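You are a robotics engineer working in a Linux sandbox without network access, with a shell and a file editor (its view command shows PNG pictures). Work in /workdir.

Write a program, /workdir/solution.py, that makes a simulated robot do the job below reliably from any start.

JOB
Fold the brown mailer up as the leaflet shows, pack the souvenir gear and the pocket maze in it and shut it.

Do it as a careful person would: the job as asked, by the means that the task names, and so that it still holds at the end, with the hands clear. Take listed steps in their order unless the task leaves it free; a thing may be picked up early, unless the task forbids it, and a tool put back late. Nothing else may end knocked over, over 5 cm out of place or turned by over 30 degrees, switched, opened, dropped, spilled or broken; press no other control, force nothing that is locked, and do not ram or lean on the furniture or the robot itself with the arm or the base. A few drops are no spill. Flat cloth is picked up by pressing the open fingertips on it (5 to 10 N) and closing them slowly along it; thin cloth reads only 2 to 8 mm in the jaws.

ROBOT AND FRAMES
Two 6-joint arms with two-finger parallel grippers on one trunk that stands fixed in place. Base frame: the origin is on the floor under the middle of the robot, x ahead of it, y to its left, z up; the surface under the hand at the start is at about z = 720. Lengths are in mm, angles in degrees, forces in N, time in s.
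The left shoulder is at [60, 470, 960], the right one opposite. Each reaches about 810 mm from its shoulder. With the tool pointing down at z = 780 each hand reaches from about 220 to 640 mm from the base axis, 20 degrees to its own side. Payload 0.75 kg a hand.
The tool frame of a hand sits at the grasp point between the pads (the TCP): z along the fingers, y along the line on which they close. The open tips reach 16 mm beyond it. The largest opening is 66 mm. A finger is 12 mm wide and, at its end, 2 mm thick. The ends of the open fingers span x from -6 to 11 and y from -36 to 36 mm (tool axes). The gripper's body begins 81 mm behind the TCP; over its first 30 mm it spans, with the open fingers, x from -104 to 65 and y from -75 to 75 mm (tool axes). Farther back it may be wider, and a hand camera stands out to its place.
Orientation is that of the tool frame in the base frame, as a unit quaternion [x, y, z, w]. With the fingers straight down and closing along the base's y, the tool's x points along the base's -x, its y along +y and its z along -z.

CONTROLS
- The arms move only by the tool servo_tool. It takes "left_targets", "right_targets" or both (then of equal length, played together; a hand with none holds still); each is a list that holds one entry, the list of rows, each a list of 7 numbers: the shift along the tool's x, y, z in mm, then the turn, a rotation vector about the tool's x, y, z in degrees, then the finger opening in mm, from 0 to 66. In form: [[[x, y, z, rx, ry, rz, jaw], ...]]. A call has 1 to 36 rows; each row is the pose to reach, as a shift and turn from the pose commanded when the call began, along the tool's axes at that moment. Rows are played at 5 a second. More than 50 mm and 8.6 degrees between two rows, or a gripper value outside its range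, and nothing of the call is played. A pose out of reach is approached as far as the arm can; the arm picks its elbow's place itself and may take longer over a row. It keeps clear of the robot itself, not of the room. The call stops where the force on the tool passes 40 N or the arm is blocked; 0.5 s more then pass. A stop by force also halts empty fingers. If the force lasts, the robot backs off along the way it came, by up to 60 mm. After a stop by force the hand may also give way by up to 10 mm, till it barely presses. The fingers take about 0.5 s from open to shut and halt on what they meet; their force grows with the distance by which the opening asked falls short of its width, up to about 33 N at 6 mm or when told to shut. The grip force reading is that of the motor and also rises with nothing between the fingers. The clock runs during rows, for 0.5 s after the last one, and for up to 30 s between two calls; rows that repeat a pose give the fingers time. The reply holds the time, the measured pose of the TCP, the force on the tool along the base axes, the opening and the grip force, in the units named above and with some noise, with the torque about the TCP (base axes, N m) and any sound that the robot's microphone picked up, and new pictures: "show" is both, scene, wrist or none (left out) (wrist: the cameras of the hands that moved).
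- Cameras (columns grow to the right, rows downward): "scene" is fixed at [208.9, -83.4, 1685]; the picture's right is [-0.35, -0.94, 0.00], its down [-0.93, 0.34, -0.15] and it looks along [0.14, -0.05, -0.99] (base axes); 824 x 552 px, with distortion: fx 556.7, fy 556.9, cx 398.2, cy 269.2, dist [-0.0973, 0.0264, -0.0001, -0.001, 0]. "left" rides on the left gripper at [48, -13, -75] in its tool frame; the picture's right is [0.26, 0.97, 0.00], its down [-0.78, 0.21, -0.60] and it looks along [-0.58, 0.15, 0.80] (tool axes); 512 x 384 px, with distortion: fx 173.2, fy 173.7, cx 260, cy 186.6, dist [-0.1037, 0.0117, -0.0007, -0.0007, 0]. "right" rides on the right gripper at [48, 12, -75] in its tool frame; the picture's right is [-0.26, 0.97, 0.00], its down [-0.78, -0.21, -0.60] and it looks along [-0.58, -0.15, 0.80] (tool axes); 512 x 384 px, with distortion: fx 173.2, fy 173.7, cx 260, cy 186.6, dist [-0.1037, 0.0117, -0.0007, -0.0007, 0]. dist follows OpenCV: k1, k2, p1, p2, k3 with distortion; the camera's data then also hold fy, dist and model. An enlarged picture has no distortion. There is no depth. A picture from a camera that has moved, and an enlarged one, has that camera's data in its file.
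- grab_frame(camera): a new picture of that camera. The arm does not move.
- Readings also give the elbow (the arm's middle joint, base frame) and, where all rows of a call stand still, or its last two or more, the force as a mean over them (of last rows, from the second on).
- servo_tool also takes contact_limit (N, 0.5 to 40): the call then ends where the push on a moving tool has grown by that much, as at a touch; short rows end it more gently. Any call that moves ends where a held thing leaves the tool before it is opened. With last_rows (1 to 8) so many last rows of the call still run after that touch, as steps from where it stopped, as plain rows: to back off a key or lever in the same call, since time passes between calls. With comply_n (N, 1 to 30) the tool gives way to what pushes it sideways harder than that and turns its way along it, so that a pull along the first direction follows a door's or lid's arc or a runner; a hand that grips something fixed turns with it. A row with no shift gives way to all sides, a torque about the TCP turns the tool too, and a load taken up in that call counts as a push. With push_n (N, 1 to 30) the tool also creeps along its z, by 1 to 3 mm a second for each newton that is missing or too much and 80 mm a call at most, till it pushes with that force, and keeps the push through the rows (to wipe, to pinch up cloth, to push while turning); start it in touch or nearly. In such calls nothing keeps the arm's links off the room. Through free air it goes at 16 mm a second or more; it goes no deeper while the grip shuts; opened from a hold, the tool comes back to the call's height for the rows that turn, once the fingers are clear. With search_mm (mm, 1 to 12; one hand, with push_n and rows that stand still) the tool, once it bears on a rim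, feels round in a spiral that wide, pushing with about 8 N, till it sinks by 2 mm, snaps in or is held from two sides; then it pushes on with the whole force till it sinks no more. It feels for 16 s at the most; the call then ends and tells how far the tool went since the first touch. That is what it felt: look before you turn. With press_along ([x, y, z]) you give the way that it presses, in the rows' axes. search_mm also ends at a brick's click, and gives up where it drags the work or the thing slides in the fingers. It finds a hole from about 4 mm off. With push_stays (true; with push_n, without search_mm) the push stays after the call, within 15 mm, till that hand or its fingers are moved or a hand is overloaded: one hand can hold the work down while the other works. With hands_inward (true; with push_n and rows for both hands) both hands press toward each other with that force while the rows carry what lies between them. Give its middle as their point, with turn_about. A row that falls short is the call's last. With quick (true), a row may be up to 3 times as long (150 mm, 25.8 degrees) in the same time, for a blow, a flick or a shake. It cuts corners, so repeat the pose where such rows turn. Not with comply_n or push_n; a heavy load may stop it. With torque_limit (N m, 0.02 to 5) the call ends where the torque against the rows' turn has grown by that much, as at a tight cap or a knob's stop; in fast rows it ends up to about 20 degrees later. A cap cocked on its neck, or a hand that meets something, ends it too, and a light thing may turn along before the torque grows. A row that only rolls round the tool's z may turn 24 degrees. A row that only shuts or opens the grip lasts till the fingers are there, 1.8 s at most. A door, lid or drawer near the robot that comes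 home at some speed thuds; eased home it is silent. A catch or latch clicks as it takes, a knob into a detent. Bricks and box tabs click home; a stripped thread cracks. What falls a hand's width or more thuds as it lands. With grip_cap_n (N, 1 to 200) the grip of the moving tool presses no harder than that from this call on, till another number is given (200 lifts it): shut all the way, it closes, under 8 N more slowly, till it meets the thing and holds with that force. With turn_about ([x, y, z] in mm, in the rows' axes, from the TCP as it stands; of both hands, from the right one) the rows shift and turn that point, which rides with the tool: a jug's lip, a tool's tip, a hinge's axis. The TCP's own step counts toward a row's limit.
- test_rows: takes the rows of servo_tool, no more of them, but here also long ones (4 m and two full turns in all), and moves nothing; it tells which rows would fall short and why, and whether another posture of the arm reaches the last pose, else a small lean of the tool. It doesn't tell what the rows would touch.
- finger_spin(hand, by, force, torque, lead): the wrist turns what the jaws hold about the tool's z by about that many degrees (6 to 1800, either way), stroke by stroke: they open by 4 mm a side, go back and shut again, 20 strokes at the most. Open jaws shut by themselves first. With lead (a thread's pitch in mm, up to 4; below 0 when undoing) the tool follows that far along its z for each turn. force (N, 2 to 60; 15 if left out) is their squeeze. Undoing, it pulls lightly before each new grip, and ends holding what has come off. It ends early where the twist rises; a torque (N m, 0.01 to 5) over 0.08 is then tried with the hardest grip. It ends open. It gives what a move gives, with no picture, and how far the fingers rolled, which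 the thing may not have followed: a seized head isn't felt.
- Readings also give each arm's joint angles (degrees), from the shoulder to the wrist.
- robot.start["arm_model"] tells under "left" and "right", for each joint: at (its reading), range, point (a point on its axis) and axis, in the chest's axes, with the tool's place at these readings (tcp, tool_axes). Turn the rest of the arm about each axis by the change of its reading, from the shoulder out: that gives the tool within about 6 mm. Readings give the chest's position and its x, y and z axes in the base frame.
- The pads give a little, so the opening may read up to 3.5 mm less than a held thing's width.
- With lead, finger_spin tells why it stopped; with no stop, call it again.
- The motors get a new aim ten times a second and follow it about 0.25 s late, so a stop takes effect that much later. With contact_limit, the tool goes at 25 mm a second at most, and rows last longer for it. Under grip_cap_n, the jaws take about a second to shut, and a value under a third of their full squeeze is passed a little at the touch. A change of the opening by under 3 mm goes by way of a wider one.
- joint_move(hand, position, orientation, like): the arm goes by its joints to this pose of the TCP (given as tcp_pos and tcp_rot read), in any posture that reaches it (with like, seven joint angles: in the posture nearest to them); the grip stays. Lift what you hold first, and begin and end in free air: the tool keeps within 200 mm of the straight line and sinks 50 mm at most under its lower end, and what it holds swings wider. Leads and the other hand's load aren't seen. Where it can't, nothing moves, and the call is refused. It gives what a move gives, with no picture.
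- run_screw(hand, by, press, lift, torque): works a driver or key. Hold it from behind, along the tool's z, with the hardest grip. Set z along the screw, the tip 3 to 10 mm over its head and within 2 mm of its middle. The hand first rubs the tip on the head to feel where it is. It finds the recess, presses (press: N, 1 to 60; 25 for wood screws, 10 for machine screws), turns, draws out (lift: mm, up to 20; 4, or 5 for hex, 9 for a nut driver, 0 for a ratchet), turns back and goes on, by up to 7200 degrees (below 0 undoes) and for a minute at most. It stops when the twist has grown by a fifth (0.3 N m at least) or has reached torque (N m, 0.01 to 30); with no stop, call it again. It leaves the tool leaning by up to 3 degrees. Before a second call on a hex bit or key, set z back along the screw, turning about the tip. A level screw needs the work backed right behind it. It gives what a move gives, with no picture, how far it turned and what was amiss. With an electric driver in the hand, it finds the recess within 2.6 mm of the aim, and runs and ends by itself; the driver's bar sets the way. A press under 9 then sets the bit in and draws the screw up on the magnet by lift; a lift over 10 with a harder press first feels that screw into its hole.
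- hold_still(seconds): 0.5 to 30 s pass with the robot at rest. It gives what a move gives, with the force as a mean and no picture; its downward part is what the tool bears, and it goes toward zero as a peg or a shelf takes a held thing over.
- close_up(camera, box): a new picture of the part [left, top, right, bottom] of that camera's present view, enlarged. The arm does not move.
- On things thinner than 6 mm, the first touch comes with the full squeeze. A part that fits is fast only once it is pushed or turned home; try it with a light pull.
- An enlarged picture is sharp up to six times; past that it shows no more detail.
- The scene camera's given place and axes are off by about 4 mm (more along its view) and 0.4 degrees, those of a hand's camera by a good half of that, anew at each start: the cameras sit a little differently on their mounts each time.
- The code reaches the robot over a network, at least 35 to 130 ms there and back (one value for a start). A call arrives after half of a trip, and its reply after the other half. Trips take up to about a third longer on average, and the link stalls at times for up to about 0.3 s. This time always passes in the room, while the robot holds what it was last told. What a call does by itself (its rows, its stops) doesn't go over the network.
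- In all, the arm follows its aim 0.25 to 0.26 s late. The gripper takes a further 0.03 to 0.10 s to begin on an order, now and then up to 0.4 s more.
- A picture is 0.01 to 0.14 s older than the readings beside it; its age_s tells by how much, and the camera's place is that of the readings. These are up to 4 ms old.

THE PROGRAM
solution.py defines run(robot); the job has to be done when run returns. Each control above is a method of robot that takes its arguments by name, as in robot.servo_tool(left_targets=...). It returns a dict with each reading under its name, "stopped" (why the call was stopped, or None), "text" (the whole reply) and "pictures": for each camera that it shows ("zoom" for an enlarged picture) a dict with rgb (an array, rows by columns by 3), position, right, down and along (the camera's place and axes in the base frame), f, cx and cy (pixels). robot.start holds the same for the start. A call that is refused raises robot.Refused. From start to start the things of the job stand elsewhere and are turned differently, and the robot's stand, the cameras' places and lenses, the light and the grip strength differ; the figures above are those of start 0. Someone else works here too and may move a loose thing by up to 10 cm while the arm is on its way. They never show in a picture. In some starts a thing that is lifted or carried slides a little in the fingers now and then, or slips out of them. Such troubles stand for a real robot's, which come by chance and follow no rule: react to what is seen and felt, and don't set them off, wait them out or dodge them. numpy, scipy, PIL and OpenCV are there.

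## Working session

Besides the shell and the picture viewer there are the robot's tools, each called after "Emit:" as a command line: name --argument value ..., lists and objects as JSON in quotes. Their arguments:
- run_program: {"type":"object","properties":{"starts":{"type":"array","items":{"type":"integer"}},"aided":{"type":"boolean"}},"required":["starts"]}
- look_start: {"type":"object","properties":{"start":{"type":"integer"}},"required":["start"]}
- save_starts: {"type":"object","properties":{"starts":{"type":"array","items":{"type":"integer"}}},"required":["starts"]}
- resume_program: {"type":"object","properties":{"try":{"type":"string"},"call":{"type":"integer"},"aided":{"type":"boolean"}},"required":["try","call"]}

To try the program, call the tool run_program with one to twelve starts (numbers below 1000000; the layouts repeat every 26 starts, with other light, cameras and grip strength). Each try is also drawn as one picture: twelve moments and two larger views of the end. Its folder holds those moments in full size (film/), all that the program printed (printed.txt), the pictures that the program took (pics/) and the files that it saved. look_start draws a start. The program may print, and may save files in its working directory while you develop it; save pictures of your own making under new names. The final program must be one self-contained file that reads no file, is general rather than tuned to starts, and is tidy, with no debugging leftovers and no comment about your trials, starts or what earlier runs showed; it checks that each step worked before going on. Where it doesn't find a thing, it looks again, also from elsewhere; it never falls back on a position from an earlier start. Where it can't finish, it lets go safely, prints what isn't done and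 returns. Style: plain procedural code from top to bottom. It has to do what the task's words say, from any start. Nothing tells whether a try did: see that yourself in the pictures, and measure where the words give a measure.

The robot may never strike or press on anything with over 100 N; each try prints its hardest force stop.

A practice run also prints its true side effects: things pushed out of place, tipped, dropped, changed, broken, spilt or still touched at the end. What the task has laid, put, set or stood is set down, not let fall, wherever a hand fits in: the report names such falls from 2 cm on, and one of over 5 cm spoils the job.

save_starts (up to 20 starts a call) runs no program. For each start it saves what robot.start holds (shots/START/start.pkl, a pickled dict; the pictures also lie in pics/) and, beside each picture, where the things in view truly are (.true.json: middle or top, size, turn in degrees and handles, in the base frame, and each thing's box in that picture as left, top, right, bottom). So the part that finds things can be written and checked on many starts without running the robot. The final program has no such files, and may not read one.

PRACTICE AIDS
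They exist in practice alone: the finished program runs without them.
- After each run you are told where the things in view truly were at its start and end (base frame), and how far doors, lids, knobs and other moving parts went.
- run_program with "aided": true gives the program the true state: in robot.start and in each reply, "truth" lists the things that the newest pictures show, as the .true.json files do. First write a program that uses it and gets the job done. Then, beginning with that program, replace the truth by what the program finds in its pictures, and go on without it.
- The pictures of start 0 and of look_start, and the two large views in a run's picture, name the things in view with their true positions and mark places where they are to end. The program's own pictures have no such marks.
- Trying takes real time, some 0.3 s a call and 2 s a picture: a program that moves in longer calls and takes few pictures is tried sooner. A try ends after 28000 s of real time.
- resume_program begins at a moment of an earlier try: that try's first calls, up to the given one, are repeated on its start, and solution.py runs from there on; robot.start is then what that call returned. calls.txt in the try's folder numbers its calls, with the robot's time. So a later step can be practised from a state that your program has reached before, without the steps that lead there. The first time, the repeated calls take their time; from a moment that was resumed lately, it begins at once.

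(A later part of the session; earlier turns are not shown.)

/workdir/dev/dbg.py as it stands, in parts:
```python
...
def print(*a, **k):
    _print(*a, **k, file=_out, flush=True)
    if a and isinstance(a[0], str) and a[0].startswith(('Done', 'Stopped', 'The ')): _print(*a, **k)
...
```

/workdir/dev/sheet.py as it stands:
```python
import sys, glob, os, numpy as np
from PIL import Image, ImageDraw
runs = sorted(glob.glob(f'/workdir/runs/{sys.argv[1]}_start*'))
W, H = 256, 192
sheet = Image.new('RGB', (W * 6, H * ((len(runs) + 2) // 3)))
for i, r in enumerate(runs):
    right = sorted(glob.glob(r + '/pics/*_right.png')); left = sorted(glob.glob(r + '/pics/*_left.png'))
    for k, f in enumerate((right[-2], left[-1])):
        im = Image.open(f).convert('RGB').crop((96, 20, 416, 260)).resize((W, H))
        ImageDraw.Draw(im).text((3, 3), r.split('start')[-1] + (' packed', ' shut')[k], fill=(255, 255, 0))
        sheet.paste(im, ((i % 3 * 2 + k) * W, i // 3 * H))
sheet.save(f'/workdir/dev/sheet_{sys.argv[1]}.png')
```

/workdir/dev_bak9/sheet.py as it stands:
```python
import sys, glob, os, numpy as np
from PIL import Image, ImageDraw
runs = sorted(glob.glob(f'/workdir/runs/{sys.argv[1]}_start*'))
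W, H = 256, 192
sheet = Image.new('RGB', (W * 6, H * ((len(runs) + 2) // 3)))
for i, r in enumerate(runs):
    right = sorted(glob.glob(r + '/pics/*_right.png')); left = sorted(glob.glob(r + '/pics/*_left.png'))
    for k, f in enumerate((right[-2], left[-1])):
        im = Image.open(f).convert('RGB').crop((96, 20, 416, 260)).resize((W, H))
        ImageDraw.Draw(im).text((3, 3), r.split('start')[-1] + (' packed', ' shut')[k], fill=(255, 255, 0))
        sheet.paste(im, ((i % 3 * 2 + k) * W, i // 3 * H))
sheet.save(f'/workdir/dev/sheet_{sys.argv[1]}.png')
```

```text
truly, at the start (base frame, mm): brown mailer middle [369.0, 113.0, 722.0], turned -69.0 degrees; souvenir gear middle [355.0, -179.0, 728.0], turned 82.0 degrees; brown mailer inside top [373.0, 114.0, 723.0], turned -69.0 degrees; pocket maze middle [478.0, -154.0, 728.0], turned -95.0 degrees; brown mailer back wall middle [446.0, 142.0, 722.0], turned to -0.0 degrees (shut 90.0, open 0.0); brown mailer left outer wall middle [327.0, 223.0, 722.0], turned to -0.0 degrees (shut 90.0, open 0.0); brown mailer left back ear middle [406.0, 243.0, 722.0], turned to -0.0 degrees (shut 90.0, open 0.0); brown mailer left wall top middle [315.0, 254.0, 722.0], turned to -0.0 degrees (shut 90.0, open 0.0); brown mailer front wall middle [293.0, 84.0, 722.0], turned to -0.0 degrees (shut 90.0, open 0.0); brown mailer left front ear middle [255.0, 185.0, 722.0], turned to -0.0 degrees (shut 90.0, open 0.0); brown mailer left inner wall middle [303.0, 284.0, 722.0], turned to -0.0 degrees (shut 90.0, open 0.0); brown mailer lid middle [521.0, 171.0, 722.0], turned to 0.0 degrees (shut 90.0, open 0.0); brown mailer left lid wing middle [486.0, 263.0, 722.0], turned to -0.0 degrees (shut 90.0, open 0.0); brown mailer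 right inner wall middle [435.0, -58.0, 722.0], turned to -0.0 degrees (shut 90.0, open 0.0); brown mailer right back ear middle [483.0, 41.0, 722.0], turned to -0.0 degrees (shut 90.0, open 0.0); brown mailer right wall top middle [423.0, -28.0, 722.0], turned to -0.0 degrees (shut 90.0, open 0.0)
truly, at the end (base frame, mm): brown mailer left wall top middle [339.0, 130.0, 781.0], turned to 83.3 degrees (shut 90.0, open 0.0); brown mailer left outer wall middle [339.0, 133.0, 751.0], turned to 89.6 degrees (shut 90.0, open 0.0); brown mailer left inner wall middle [339.0, 126.0, 752.0], turned to 96.0 degrees (shut 90.0, open 0.0); brown mailer left lid wing middle [340.0, 120.0, 757.0], turned to 93.6 degrees (shut 90.0, open 0.0); brown mailer right wall top middle [348.0, -41.0, 781.0], turned to 83.9 degrees (shut 90.0, open 0.0); brown mailer lid middle [344.0, 45.0, 778.0], turned to 91.3 degrees (shut 90.0, open 0.0); purple plug middle [400.0, 518.0, 728.0], turned -90.0 degrees; brown mailer right outer wall middle [348.0, -44.0, 751.0], turned to 89.6 degrees (shut 90.0, open 0.0); brown mailer right inner wall middle [348.0, -37.0, 752.0], turned to 95.4 degrees (shut 90.0, open 0.0); brown mailer front wall middle [291.0, 42.0, 751.0], turned to 89.0 degrees (shut 90.0, open 0.0); brown mailer tuck flap middle [294.0, 42.0, 750.0], turned to 88.2 degrees (shut 90.0, open 0.0); brown mailer back wall middle [395.0, 47.0, 751.0], turned to 91.3 degrees (shut 90.0, open 0.0)
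truly, parts that move: brown mailer back wall turns from 90 (shut) to 0 (open) degrees: -0 at the start, -0.1 to 142.9 on the way, 91.3 at the end; brown mailer left outer wall turns from 90 (shut) to 0 (open) degrees: -0 at the start, -0.2 to 90.5 on the way, 89.6 at the end; brown mailer left back ear turns from 90 (shut) to 0 (open) degrees: -0 at the start, -15.9 to 137.1 on the way, 89.5 at the end; brown mailer left wall top turns from 90 (shut) to 0 (open) degrees: -0 at the start, -0 to 92.6 on the way, 83.3 at the end; brown mailer front wall turns from 90 (shut) to 0 (open) degrees: -0 at the start, -0 to 141.6 on the way, 89 at the end; brown mailer left front ear turns from 90 (shut) to 0 (open) degrees: -0 at the start, -14.1 to 139.7 on the way, 89.4 at the end; brown mailer left inner wall turns from 90 (shut) to 0 (open) degrees: -0 at the start, -0 to 109.5 on the way, 96 at the end; brown mailer lid turns from 90 (shut) to 0 (open) degrees: 0 at the start, -2.9 to 91.4 on the way, 91.3 at the end
Done.

start 170: the program ran to its end; ended at 1189 s after 582 calls; force stops 0; side effects: none; picture: runs/089_start170/film.png
truly, at the start (base frame, mm): brown mailer middle [366.0, 133.0, 721.0], turned -96.0 degrees; souvenir gear middle [350.0, -147.0, 728.0], turned 4.0 degrees; brown mailer inside top [370.0, 132.0, 723.0], turned -96.0 degrees; pocket maze middle [614.0, -109.0, 728.0], turned -152.0 degrees; brown mailer left outer wall middle [378.0, 250.0, 721.0], turned to -0.0 degrees (shut 90.0, open 0.0); brown mailer back wall middle [448.0, 125.0, 721.0], turned to -0.0 degrees (shut 90.0, open 0.0); brown mailer left back ear middle [457.0, 232.0, 721.0], turned to 0.0 degrees (shut 90.0, open 0.0); brown mailer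 left wall top middle [381.0, 283.0, 721.0], turned to 0.0 degrees (shut 90.0, open 0.0); brown mailer front wall middle [285.0, 141.0, 721.0], turned to 0.0 degrees (shut 90.0, open 0.0); brown mailer left front ear middle [297.0, 248.0, 721.0], turned to -0.0 degrees (shut 90.0, open 0.0); brown mailer left inner wall middle [384.0, 315.0, 721.0], turned to 0.0 degrees (shut 90.0, open 0.0); brown mailer right inner wall middle [348.0, -50.0, 721.0], turned to 0.0 degrees (shut 90.0, open 0.0); brown mailer lid middle [528.0, 117.0, 721.0], turned to -0.0 degrees (shut 90.0, open 0.0); brown mailer left lid wing middle [538.0, 215.0, 721.0], turned to 0.0 degrees (shut 90.0, open 0.0); brown mailer right wall top middle [351.0, -17.0, 721.0], turned to 0.0 degrees (shut 90.0, open 0.0); brown mailer right outer wall middle [354.0, 15.0, 721.0], turned to -0.0 degrees (shut 90.0, open 0.0)
truly, at the end (base frame, mm): brown mailer left wall top middle [343.0, 125.0, 781.0], turned to 83.4 degrees (shut 90.0, open 0.0); brown mailer left outer wall middle [343.0, 128.0, 751.0], turned to 89.6 degrees (shut 90.0, open 0.0); brown mailer left inner wall middle [343.0, 121.0, 752.0], turned to 95.9 degrees (shut 90.0, open 0.0); brown mailer left lid wing middle [344.0, 116.0, 757.0], turned to 92.7 degrees (shut 90.0, open 0.0); brown mailer right wall top middle [350.0, -45.0, 781.0], turned to 87.6 degrees (shut 90.0, open 0.0); brown mailer lid middle [347.0, 40.0, 778.0], turned to 91.3 degrees (shut 90.0, open 0.0); brown mailer right outer wall middle [350.0, -49.0, 751.0], turned to 89.5 degrees (shut 90.0, open 0.0); brown mailer right inner wall middle [350.0, -41.0, 752.0], turned to 91.7 degrees (shut 90.0, open 0.0); brown mailer right lid wing middle [351.0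, -36.0, 757.0], turned to 93.0 degrees (shut 90.0, open 0.0); brown mailer front wall middle [294.0, 38.0, 751.0], turned to 89.0 degrees (shut 90.0, open 0.0); brown mailer tuck flap middle [297.0, 38.0, 750.0], turned to 88.3 degrees (shut 90.0, open 0.0); brown mailer back wall middle [398.0, 42.0, 751.0], turned to 91.3 degrees (shut 90.0, open 0.0)
truly, parts that move: brown mailer left outer wall turns from 90 (shut) to 0 (open) degrees: -0 at the start, -0.2 to 90.5 on the way, 89.6 at the end; brown mailer back wall turns from 90 (shut) to 0 (open) degrees: -0 at the start, -0.1 to 143.2 on the way, 91.3 at the end; brown mailer left back ear turns from 90 (shut) to 0 (open) degrees: 0 at the start, -17.2 to 137.2 on the way, 89.5 at the end; brown mailer left wall top turns from 90 (shut) to 0 (open) degrees: 0 at the start, 0 to 94.2 on the way, 83.4 at the end; brown mailer front wall turns from 90 (shut) to 0 (open) degrees: 0 at the start, 0 to 142.4 on the way, 89 at the end; brown mailer left front ear turns from 90 (shut) to 0 (open) degrees: -0 at the start, -16.6 to 141.5 on the way, 89.4 at the end; brown mailer left inner wall turns from 90 (shut) to 0 (open) degrees: 0 at the start, 0 to 109 on the way, 95.9 at the end; brown mailer right inner wall turns from 90 (shut) to 0 (open) degrees: 0 at the start, -0.2 to 108.7 on the way, 91.7 at the end
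Done.

start 171: the program ran to its end; ended at 1240 s after 601 calls; force stops 0; side effects: none; picture: runs/089_start171/film.png
truly, at the start (base frame, mm): brown mailer middle [349.0, 135.0, 721.0], turned -60.0 degrees; souvenir gear middle [346.0, -194.0, 728.0], turned 86.0 degrees; brown mailer inside top [352.0, 137.0, 723.0], turned -60.0 degrees; pocket maze middle [560.0, -167.0, 728.0], turned 8.0 degrees; brown mailer right inner wall middle [440.0, -24.0, 721.0], turned to 0.0 degrees (shut 90.0, open 0.0); brown mailer front wall middle [278.0, 94.0, 721.0], turned to 0.0 degrees (shut 90.0, open 0.0); brown mailer right front ear middle [333.0, 1.0, 721.0], turned to -0.0 degrees (shut 90.0, open 0.0); brown mailer left outer wall middle [290.0, 237.0, 721.0], turned to -0.0 degrees (shut 90.0, open 0.0); brown mailer right wall top middle [424.0, 4.0, 721.0], turned to 0.0 degrees (shut 90.0, open 0.0); brown mailer back wall middle [420.0, 176.0, 721.0], turned to -0.0 degrees (shut 90.0, open 0.0); brown mailer left front ear middle [225.0, 188.0, 721.0], turned to -0.0 degrees (shut 90.0, open 0.0); brown mailer left wall top middle [274.0, 266.0, 721.0], turned to 0.0 degrees (shut 90.0, open 0.0); brown mailer left back ear middle [365.0, 268.0, 721.0], turned to 0.0 degrees (shut 90.0, open 0.0); brown mailer right outer wall middle [408.0, 32.0, 721.0], turned to -0.0 degrees (shut 90.0, open 0.0); brown mailer left inner wall middle [258.0, 294.0, 721.0], turned to 0.0 degrees (shut 90.0, open 0.0); brown mailer right back ear middle [472.0, 81.0, 721.0], turned to 0.0 degrees (shut 90.0, open 0.0)
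truly, at the end (base frame, mm): brown mailer left wall top middle [342.0, 125.0, 781.0], turned to 83.3 degrees (shut 90.0, open 0.0); brown mailer left outer wall middle [341.0, 129.0, 751.0], turned to 89.6 degrees (shut 90.0, open 0.0); brown mailer left inner wall middle [342.0, 122.0, 752.0], turned to 95.9 degrees (shut 90.0, open 0.0); brown mailer left lid wing middle [343.0, 116.0, 757.0], turned to 93.9 degrees (shut 90.0, open 0.0); brown mailer right wall top middle [350.0, -45.0, 781.0], turned to 83.9 degrees (shut 90.0, open 0.0); purple plug middle [400.0, 518.0, 728.0], turned -90.0 degrees; brown mailer lid middle [346.0, 40.0, 778.0], turned to 91.3 degrees (shut 90.0, open 0.0); brown mailer right outer wall middle [350.0, -48.0, 751.0], turned to 89.6 degrees (shut 90.0, open 0.0); brown mailer right inner wall middle [350.0, -41.0, 752.0], turned to 95.4 degrees (shut 90.0, open 0.0); brown mailer front wall middle [293.0, 38.0, 751.0], turned to 89.1 degrees (shut 90.0, open 0.0); brown mailer tuck flap middle [296.0, 38.0, 750.0], turned to 88.3 degrees (shut 90.0, open 0.0); brown mailer back wall middle [398.0, 43.0, 751.0], turned to 91.3 degrees (shut 90.0, open 0.0); purple lead middle [293.0, 555.0, 723.0]; purple plug middle [400.0, 592.0, 728.0], turned -90.0 degrees
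truly, parts that move: brown mailer right inner wall turns from 90 (shut) to 0 (open) degrees: 0 at the start, -0.2 to 106.9 on the way, 95.4 at the end; brown mailer front wall turns from 90 (shut) to 0 (open) degrees: 0 at the start, 0 to 142.1 on the way, 89.1 at the end; brown mailer right front ear turns from 90 (shut) to 0 (open) degrees: -0 at the start, -15.8 to 142.2 on the way, 89.4 at the end; brown mailer left outer wall turns from 90 (shut) to 0 (open) degrees: -0 at the start, -0.2 to 90.5 on the way, 89.6 at the end; brown mailer right wall top turns from 90 (shut) to 0 (open) degrees: 0 at the start, 0 to 91.4 on the way, 83.9 at the end; brown mailer back wall turns from 90 (shut) to 0 (open) degrees: -0 at the start, -0.2 to 143.1 on the way, 91.3 at the end; brown mailer left front ear turns from 90 (shut) to 0 (open) degrees: -0 at the start, -15.8 to 138.8 on the way, 89.4 at the end; brown mailer left wall top turns from 90 (shut) to 0 (open) degrees: 0 at the start, 0 to 95.6 on the way, 83.3 at the end
Done.

start 172: the program ran to its end; ended at 1172 s after 560 calls; force stops 0; side effects: none; picture: runs/089_start172/film.png
truly, at the start (base frame, mm): brown mailer middle [320.0, 151.0, 721.0], turned -67.0 degrees; souvenir gear middle [257.0, -81.0, 728.0], turned 141.0 degrees; brown mailer inside top [323.0, 153.0, 723.0], turned -67.0 degrees; pocket maze middle [543.0, -23.0, 728.0], turned -137.0 degrees; brown mailer right inner wall middle [393.0, -17.0, 721.0], turned to 0.0 degrees (shut 90.0, open 0.0); brown mailer left lid wing middle [430.0, 306.0, 721.0], turned to 0.0 degrees (shut 90.0, open 0.0); brown mailer right wall top middle [380.0, 13.0, 721.0], turned to 0.0 degrees (shut 90.0, open 0.0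); brown mailer left back ear middle [351.0, 282.0, 721.0], turned to 0.0 degrees (shut 90.0, open 0.0); brown mailer lid middle [469.0, 216.0, 721.0], turned to -0.0 degrees (shut 90.0, open 0.0); brown mailer right outer wall middle [367.0, 43.0, 721.0], turned to -0.0 degrees (shut 90.0, open 0.0); brown mailer tuck flap middle [539.0, 246.0, 721.0], turned to -0.0 degrees (shut 90.0, open 0.0); brown mailer right front ear middle [289.0, 20.0, 721.0], turned to -0.0 degrees (shut 90.0, open 0.0); brown mailer back wall middle [395.0, 184.0, 721.0], turned to -0.0 degrees (shut 90.0, open 0.0); brown mailer right back ear middle [437.0, 84.0, 721.0], turned to 0.0 degrees (shut 90.0, open 0.0); brown mailer left outer wall middle [273.0, 259.0, 721.0], turned to -0.0 degrees (shut 90.0, open 0.0); brown mailer left wall top middle [260.0, 289.0, 721.0], turned to 0.0 degrees (shut 90.0, open 0.0)
truly, at the end (base frame, mm): brown mailer left wall top middle [330.0, 122.0, 781.0], turned to 83.2 degrees (shut 90.0, open 0.0); brown mailer left outer wall middle [329.0, 125.0, 751.0], turned to 89.6 degrees (shut 90.0, open 0.0); brown mailer left inner wall middle [330.0, 118.0, 752.0], turned to 96.1 degrees (shut 90.0, open 0.0); brown mailer left lid wing middle [331.0, 112.0, 757.0], turned to 94.4 degrees (shut 90.0, open 0.0); brown mailer right wall top middle [340.0, -48.0, 781.0], turned to 82.6 degrees (shut 90.0, open 0.0); brown mailer lid middle [335.0, 37.0, 778.0], turned to 91.3 degrees (shut 90.0, open 0.0); brown mailer right outer wall middle [340.0, -51.0, 751.0], turned to 89.6 degrees (shut 90.0, open 0.0); brown mailer right inner wall middle [340.0, -44.0, 752.0], turned to 96.7 degrees (shut 90.0, open 0.0); brown mailer right lid wing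 middle [340.0, -38.0, 757.0], turned to 94.2 degrees (shut 90.0, open 0.0); brown mailer back wall middle [386.0, 40.0, 751.0], turned to 91.3 degrees (shut 90.0, open 0.0); brown mailer tuck flap middle [285.0, 34.0, 750.0], turned to 88.3 degrees (shut 90.0, open 0.0); brown mailer front wall middle [282.0, 34.0, 751.0], turned to 89.0 degrees (shut 90.0, open 0.0); purple plug middle [400.0, 568.0, 728.0], turned -90.0 degrees; purple lead middle [293.0, 605.0, 723.0]; purple plug middle [400.0, 642.0, 728.0], turned -90.0 degrees
truly, parts that move: brown mailer right inner wall turns from 90 (shut) to 0 (open) degrees: 0 at the start, -0.2 to 109 on the way, 96.7 at the end; brown mailer left lid wing turns from 90 (shut) to 0 (open) degrees: 0 at the start, 0 to 160.8 on the way, 94.4 at the end; brown mailer right wall top turns from 90 (shut) to 0 (open) degrees: 0 at the start, 0 to 89.3 on the way, 82.6 at the end; brown mailer left back ear turns from 90 (shut) to 0 (open) degrees: 0 at the start, -16.9 to 138.9 on the way, 89.5 at the end; brown mailer lid turns from 90 (shut) to 0 (open) degrees: -0 at the start, -3 to 91.3 on the way, 91.3 at the end; brown mailer right outer wall turns from 90 (shut) to 0 (open) degrees: -0 at the start, -0.2 to 90.5 on the way, 89.6 at the end; brown mailer tuck flap turns from 90 (shut) to 0 (open) degrees: -0 at the start, -0 to 122.2 on the way, 88.3 at the end; brown mailer right front ear turns from 90 (shut) to 0 (open) degrees: -0 at the start, -14.8 to 143.6 on the way, 89.5 at the end
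Done.
```

```bash
cd /workdir; timeout 60 python dev/sheet.py 089; for s in 164 168 169; do ls runs/089_start$s/pics | grep png | sed 's/.png//;s/_left/L/;s/_right/R/' | tr '\n' ' '; echo; done; sed -n 1006,1158p solution.py; python - <<'E'
import glob
for r in sorted(glob.glob('runs/089_*')):
    L=[l.split() for l in open(r+'/calls.txt')]
    hs=[i for i,l in enumerate(L) if l[-1]=='hold_still']
    if len(hs)<2: continue
    i=hs[-2]
    j=max(k for k in range(i) if L[k][-1]=='grab_frame')
    print(r[5:],' '.join(('J' if L[k][-1]=='joint_move' else '')+'%.1f'%(float(L[k][1])-float(L[k-1][1])) for k in range(j+1,i+5)))
E
```

```text
000L 000R 000_scene 005L 007L 010L 012L 015L 017L 021R 024R 026R 029R 031R 034R 041_scene 042_scene 044R 059R 065L 091L 096R 111R 
000L 000R 000_scene 005L 007L 010L 013L 015L 018L 022R 024R 027R 030R 032R 035R 042_scene 044R 046R 050_scene 052R 057L 084L 089R 101R 104R 118R 123L 147L 150L 166L 170L 189L 210L 215R 233R 238L 262L 265L 284L 287L 310L 313L 331L 339L 356L 376L 378L 400L 402R 423R 428R 435L 448L 456L 463R 473R 475R 499R 507R 516R 523L 541L 549L 559R 561R 576R 578R 580R 592R 594R 608R 610R 612L 618R 630R 647R 651R 657L 674L 676L 683L 685L 701L 710L 
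000L 000R 000_scene 005L 007L 010L 013L 015L 018L 022R 024R 027R 029R 032R 034R 041_scene 043R 047_scene 049R 052R 064R 067R 081R 086L 111L 113L 138L 141L 159L 163L 180L 201L 207R 225R 231L 249L 252L 271L 278L 296L 316L 318L 340L 342R 364R 368R 376L 385L 394L 401R 414R 416R 440R 449R 457R 464L 482L 490L 501R 503R 514R 516R 518R 529R 531R 544R 546R 548L 555R 566R 583R 587R 595L 611L 613L 621L 623L 638L 648L 
# ---------------------------------------------------------------- the gear and the maze

ITEMS = ("souvenir gear", "pocket maze")
PARKING = np.array([[522.0, -68], [490, -130]])
RELAYS = np.array([[400.0, -110], [470, -10], [380, 0], [310, -120]])


def find_item(name):
    """Looks with the scene camera, then with the right hand's from several places."""
    for h in HANDS:
        rest(h)
    for place in (None, (270, -130, 880), (420, -130, 870), (300, -260, 880), (360, -30, 900)):
        if place is not None:
            swing("right", pose(place, DOWN), jaw=66, rest=1)
        middle = spot(rough_view("scene") if place is None else snapshot("right"), name, S["items"].get(name))
        if middle is not None:
            S["items"][name] = middle
            return
    raise Failed(f"the {name} was not found")


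def gripping(place, R):
    """The pose that grips a thing lying at this place with the hand in this attitude."""
    return pose([*place, TABLE + 8 + 4 * np.hypot(R[0, 2], R[1, 2])] - R @ TIP, R)


def attitude(h, place, pitch, other):
    """How easily the hand grips at this place when it leans by this much, the best way for it to face, and the forearm's roll."""
    options = []
    for off in (0, 15, -15, 30, -30, 50, -50, -70):
        R = rz(np.degrees(np.arctan2(place[1] + 470 * SIDE[h], place[0] - 60)) + SIDE[h] * off) @ ry(-pitch) @ DOWN
        T = gripping(place, R)
        beside_other = np.linalg.norm(apply(T, [[2, 36, 12], [2, -36, 12]])[:, :2] - other, axis=1).min() - 32
        ease = min(16, leeway(h, T), leeway(h, lifted(T, 25)), beside_other)
        if ease > 0:
            ease = min(ease, off_platform(h, T) - 4, room(h, lifted(T, 18)) - 4, room(h, lifted(T, 15, 70)) - 4)
        options.append((ease - abs(off) / 30 - abs(pitch) / 20 - (h == "left"), R, solve(h, T)[3]) if ease > 0 else (-99, R, 0))
        if ease == 16:
            break
    return max(options, key=lambda option: option[0])


def next_leg(name, goal):
    """The hand, its two attitudes and the place for the next stretch of a thing's way: the goal, or a relay if that is easier."""
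    other = S["items"][ITEMS[name == ITEMS[0]]]

    def attitudes(place):
        return {(h, pitch): attitude(h, place, pitch, other) for h in HANDS for pitch in range(-32, 53, 4)}

    def easiest(first, last):
        ease = {key: min(first[key][0], last[key][0]) - max(0, abs(first[key][2] - last[key][2]) - 70) / 5 for key in first}
        key = max(ease, key=ease.get)
        return ease[key], key[0], first[key][1], last[key][1]

    here, there = attitudes(S["items"][name]), attitudes(goal)
    legs = [(*easiest(here, there), goal)]
    for relay in RELAYS if legs[0][0] < 5 else ():
        if min(np.linalg.norm(relay - place) for place in S["items"].values()) > 70:
            between = attitudes(relay)
            ease, *leg = easiest(here, between)
            legs.append((min(ease, easiest(between, there)[0]) - 2, *leg, relay))
    ease, *leg = max(legs, key=lambda leg: leg[0])
    if ease < -50:
        raise Failed(f"the {name} lies out of reach")
    return leg


def holds(h):
    return 45 < width(h) < 61


def pick(h, name, R):
    """Takes the gear or the maze just off the table. False if it lay elsewhere or was not gripped."""
    place = S["items"][name]
    rest(OTHER[h])
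    swing(h, lifted(gripping(place, R), 15, 70), jaw=66, rest=1)
    learn(h)
    middle = spot(snapshot(h), name, place)
    if middle is None:
        find_item(name)
        return False
    S["items"][name] = middle
    T = gripping(middle, R)
    if np.linalg.norm(middle - place) > 12 or not reachable(h, lifted(T, 22)) or not reachable(h, T):
        return False
    # A hand that does not get down may have a fingertip on the thing's rim, so it tries a little to either side.
    for aside in (0, 3.5, -3.5):
        around = T @ pose([0, aside, 0])
        move(h, lifted(around, 12, 10), step=15)
        settle(h)
        move(h, around, step=6, contact_limit=24)
        if gap(tool(h), around)[0] < 7:
            grip(h, 0)
            break
    if holds(h):
        move(h, lifted(T, 18), step=8)
    if not holds(h):
        let_go(h)
        rest(h)
    return holds(h)


def let_go(h):
    grip(h, 66)
    move(h, [lifted(S["aim"][h], 12, 10), lifted(S["aim"][h], 15, 70)], rest=1)


def carry(name, goal):
    """Carries the gear or the maze to this place, as low over the table as the mailer allows, and sets it down."""
    def arrived():
        return np.linalg.norm(S["items"][name] - goal) < 9

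    for _ in range(8):
        if arrived():
            return
        h, first, last, place = next_leg(name, goal)
        if not pick(h, name, first):
            continue
        A, B = gripping(S["items"][name], first), gripping(place, last)
        ways = [[lifted(A, up), *spaced(lifted(A, up), [lifted(B, up)], 20), lifted(B, 18)] for up in (18, 45, 90, 170)]
        move(h, max(ways, key=lambda way: min(12, *(room(h, T) if reachable(h, T) else -1 for T in way))), step=20)
        if holds(h):
            move(h, lifted(B, -1), step=6)
            S["items"][name] = place
        let_go(h)
        middle = spot(snapshot(h), name, place)
        if middle is None:
            find_item(name)
        else:
            S["items"][name] = middle
    if not arrived():
        raise Failed(f"the {name} could not be moved")


def room_beside(place, boxes):
    """How far a place lies from the flat blank at any of these poses."""
    return min(-cv2.pointPolygonTest(np.float32(panel[3]), apply(inv(box), [*place, TABLE])[:2].tolist(), True)
               for box in boxes for panel in PANELS.values())


def parked(name):
    return min(np.linalg.norm(S["items"][name] - place) for place in PARKING) < 9


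def park(boxes):
    """Sets the gear and the maze down behind the right side, at places that the blank at these poses leaves free."""
    for _ in ITEMS:
        moves = [(np.linalg.norm(S["items"][name] - place), name, place) for name, other in (ITEMS, ITEMS[::-1]) for place in PARKING
                 if not parked(name) and np.linalg.norm(S["items"][other] - place) > 60 and room_beside(place, boxes) > 32]
        if moves:
            _, name, place = min(moves, key=lambda m: m[0])
            carry(name, place)

089_start161 2.6 1.4 3.1 3.6 4.1 2.5 5.6 1.0 2.8 1.1 1.7
089_start162 2.6 1.5 3.0 4.1 3.6 2.6 5.7 1.1 3.0 1.0 1.9
089_start163 2.7 1.3 3.4 3.6 2.4 J1.3 J0.8 2.1 2.5 5.6 1.0 2.7 1.0 1.7
089_start165 2.8 1.4 3.2 4.1 4.2 2.6 5.7 1.0 2.8 1.0 1.8
089_start166 2.8 1.4 3.2 4.1 3.6 2.6 5.6 0.9 2.8 1.0 1.8
089_start167 2.7 1.5 3.0 3.6 4.1 2.6 5.6 0.9 3.0 1.2 2.0
089_start168 2.7 1.4 3.3 4.2 3.7 2.6 5.6 0.9 2.9 0.9 1.8
089_start169 2.7 1.3 3.0 4.2 4.1 2.5 5.6 0.9 2.8 1.1 1.7
089_start170 2.7 1.3 3.2 4.1 4.1 2.6 5.5 1.0 2.8 1.1 1.8
089_start171 2.8 1.4 3.0 3.6 2.3 J1.4 J1.3 1.8 3.5 5.6 0.8 3.0 1.0 1.9
089_start172 2.9 1.4 3.0 3.6 4.1 2.6 5.5 1.0 2.8 1.0 1.8
```

View /workdir/dev/sheet_089.png

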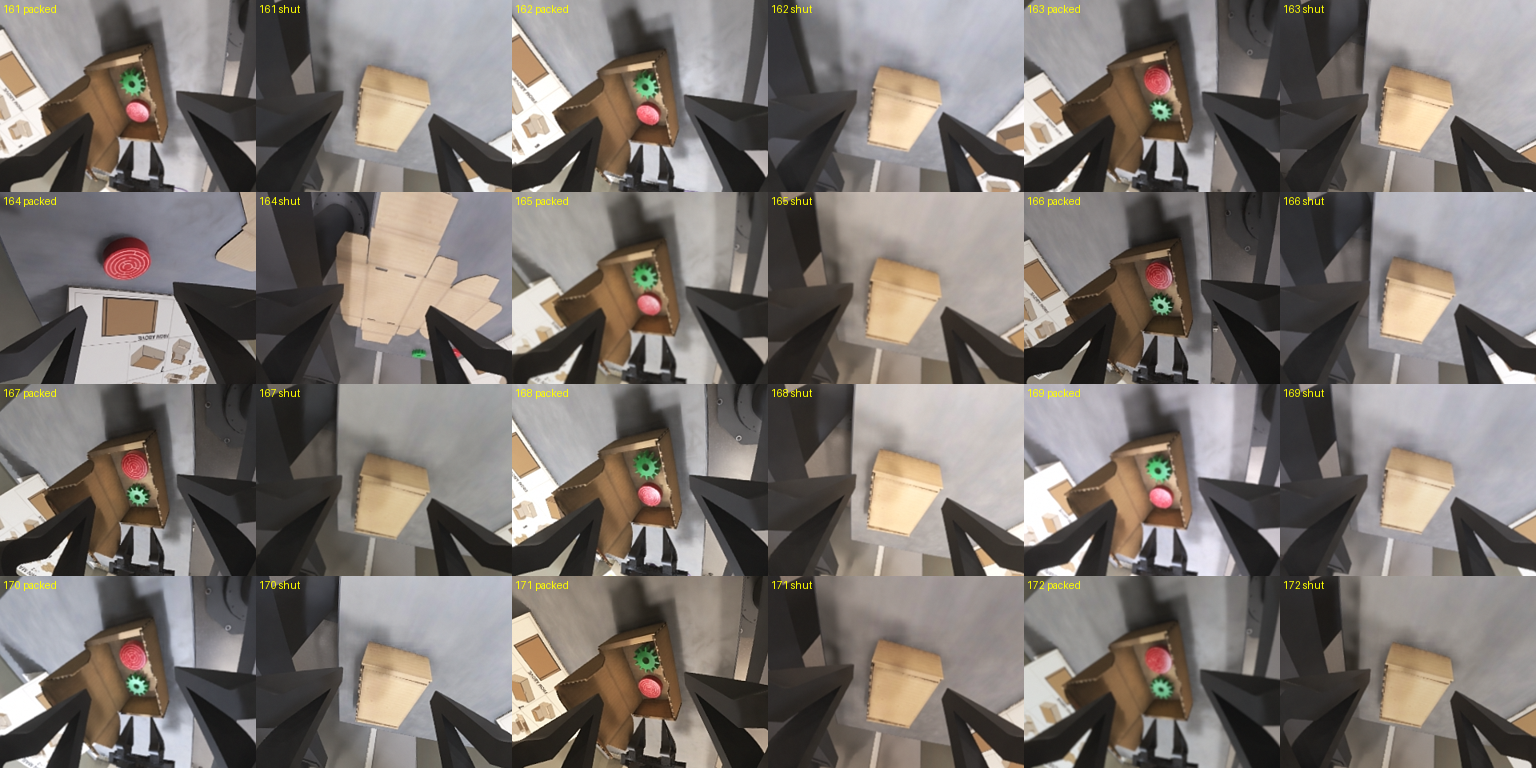

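View /workdir/runs/089_start164/film.png

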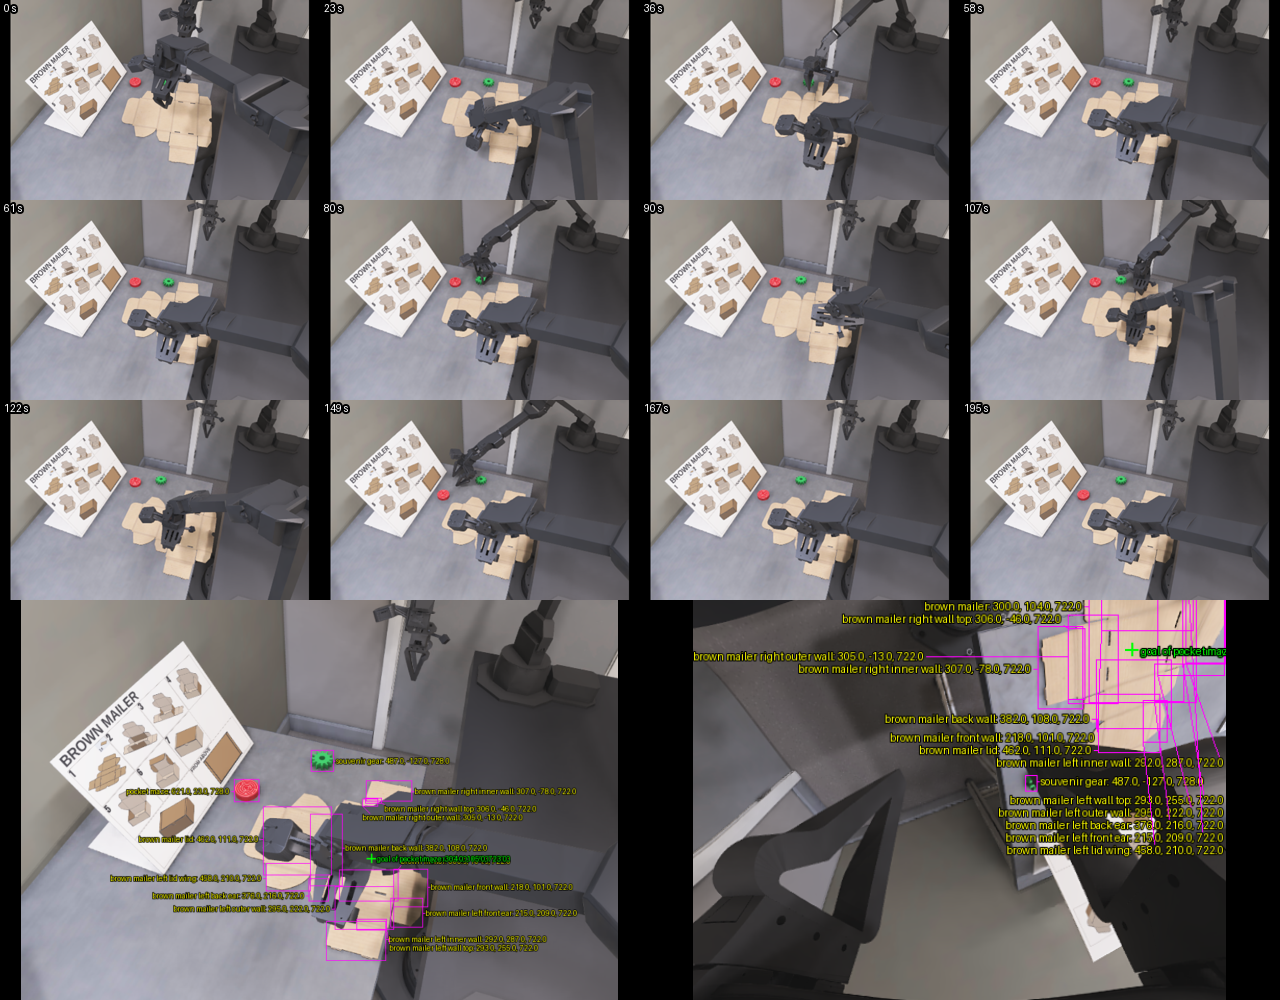

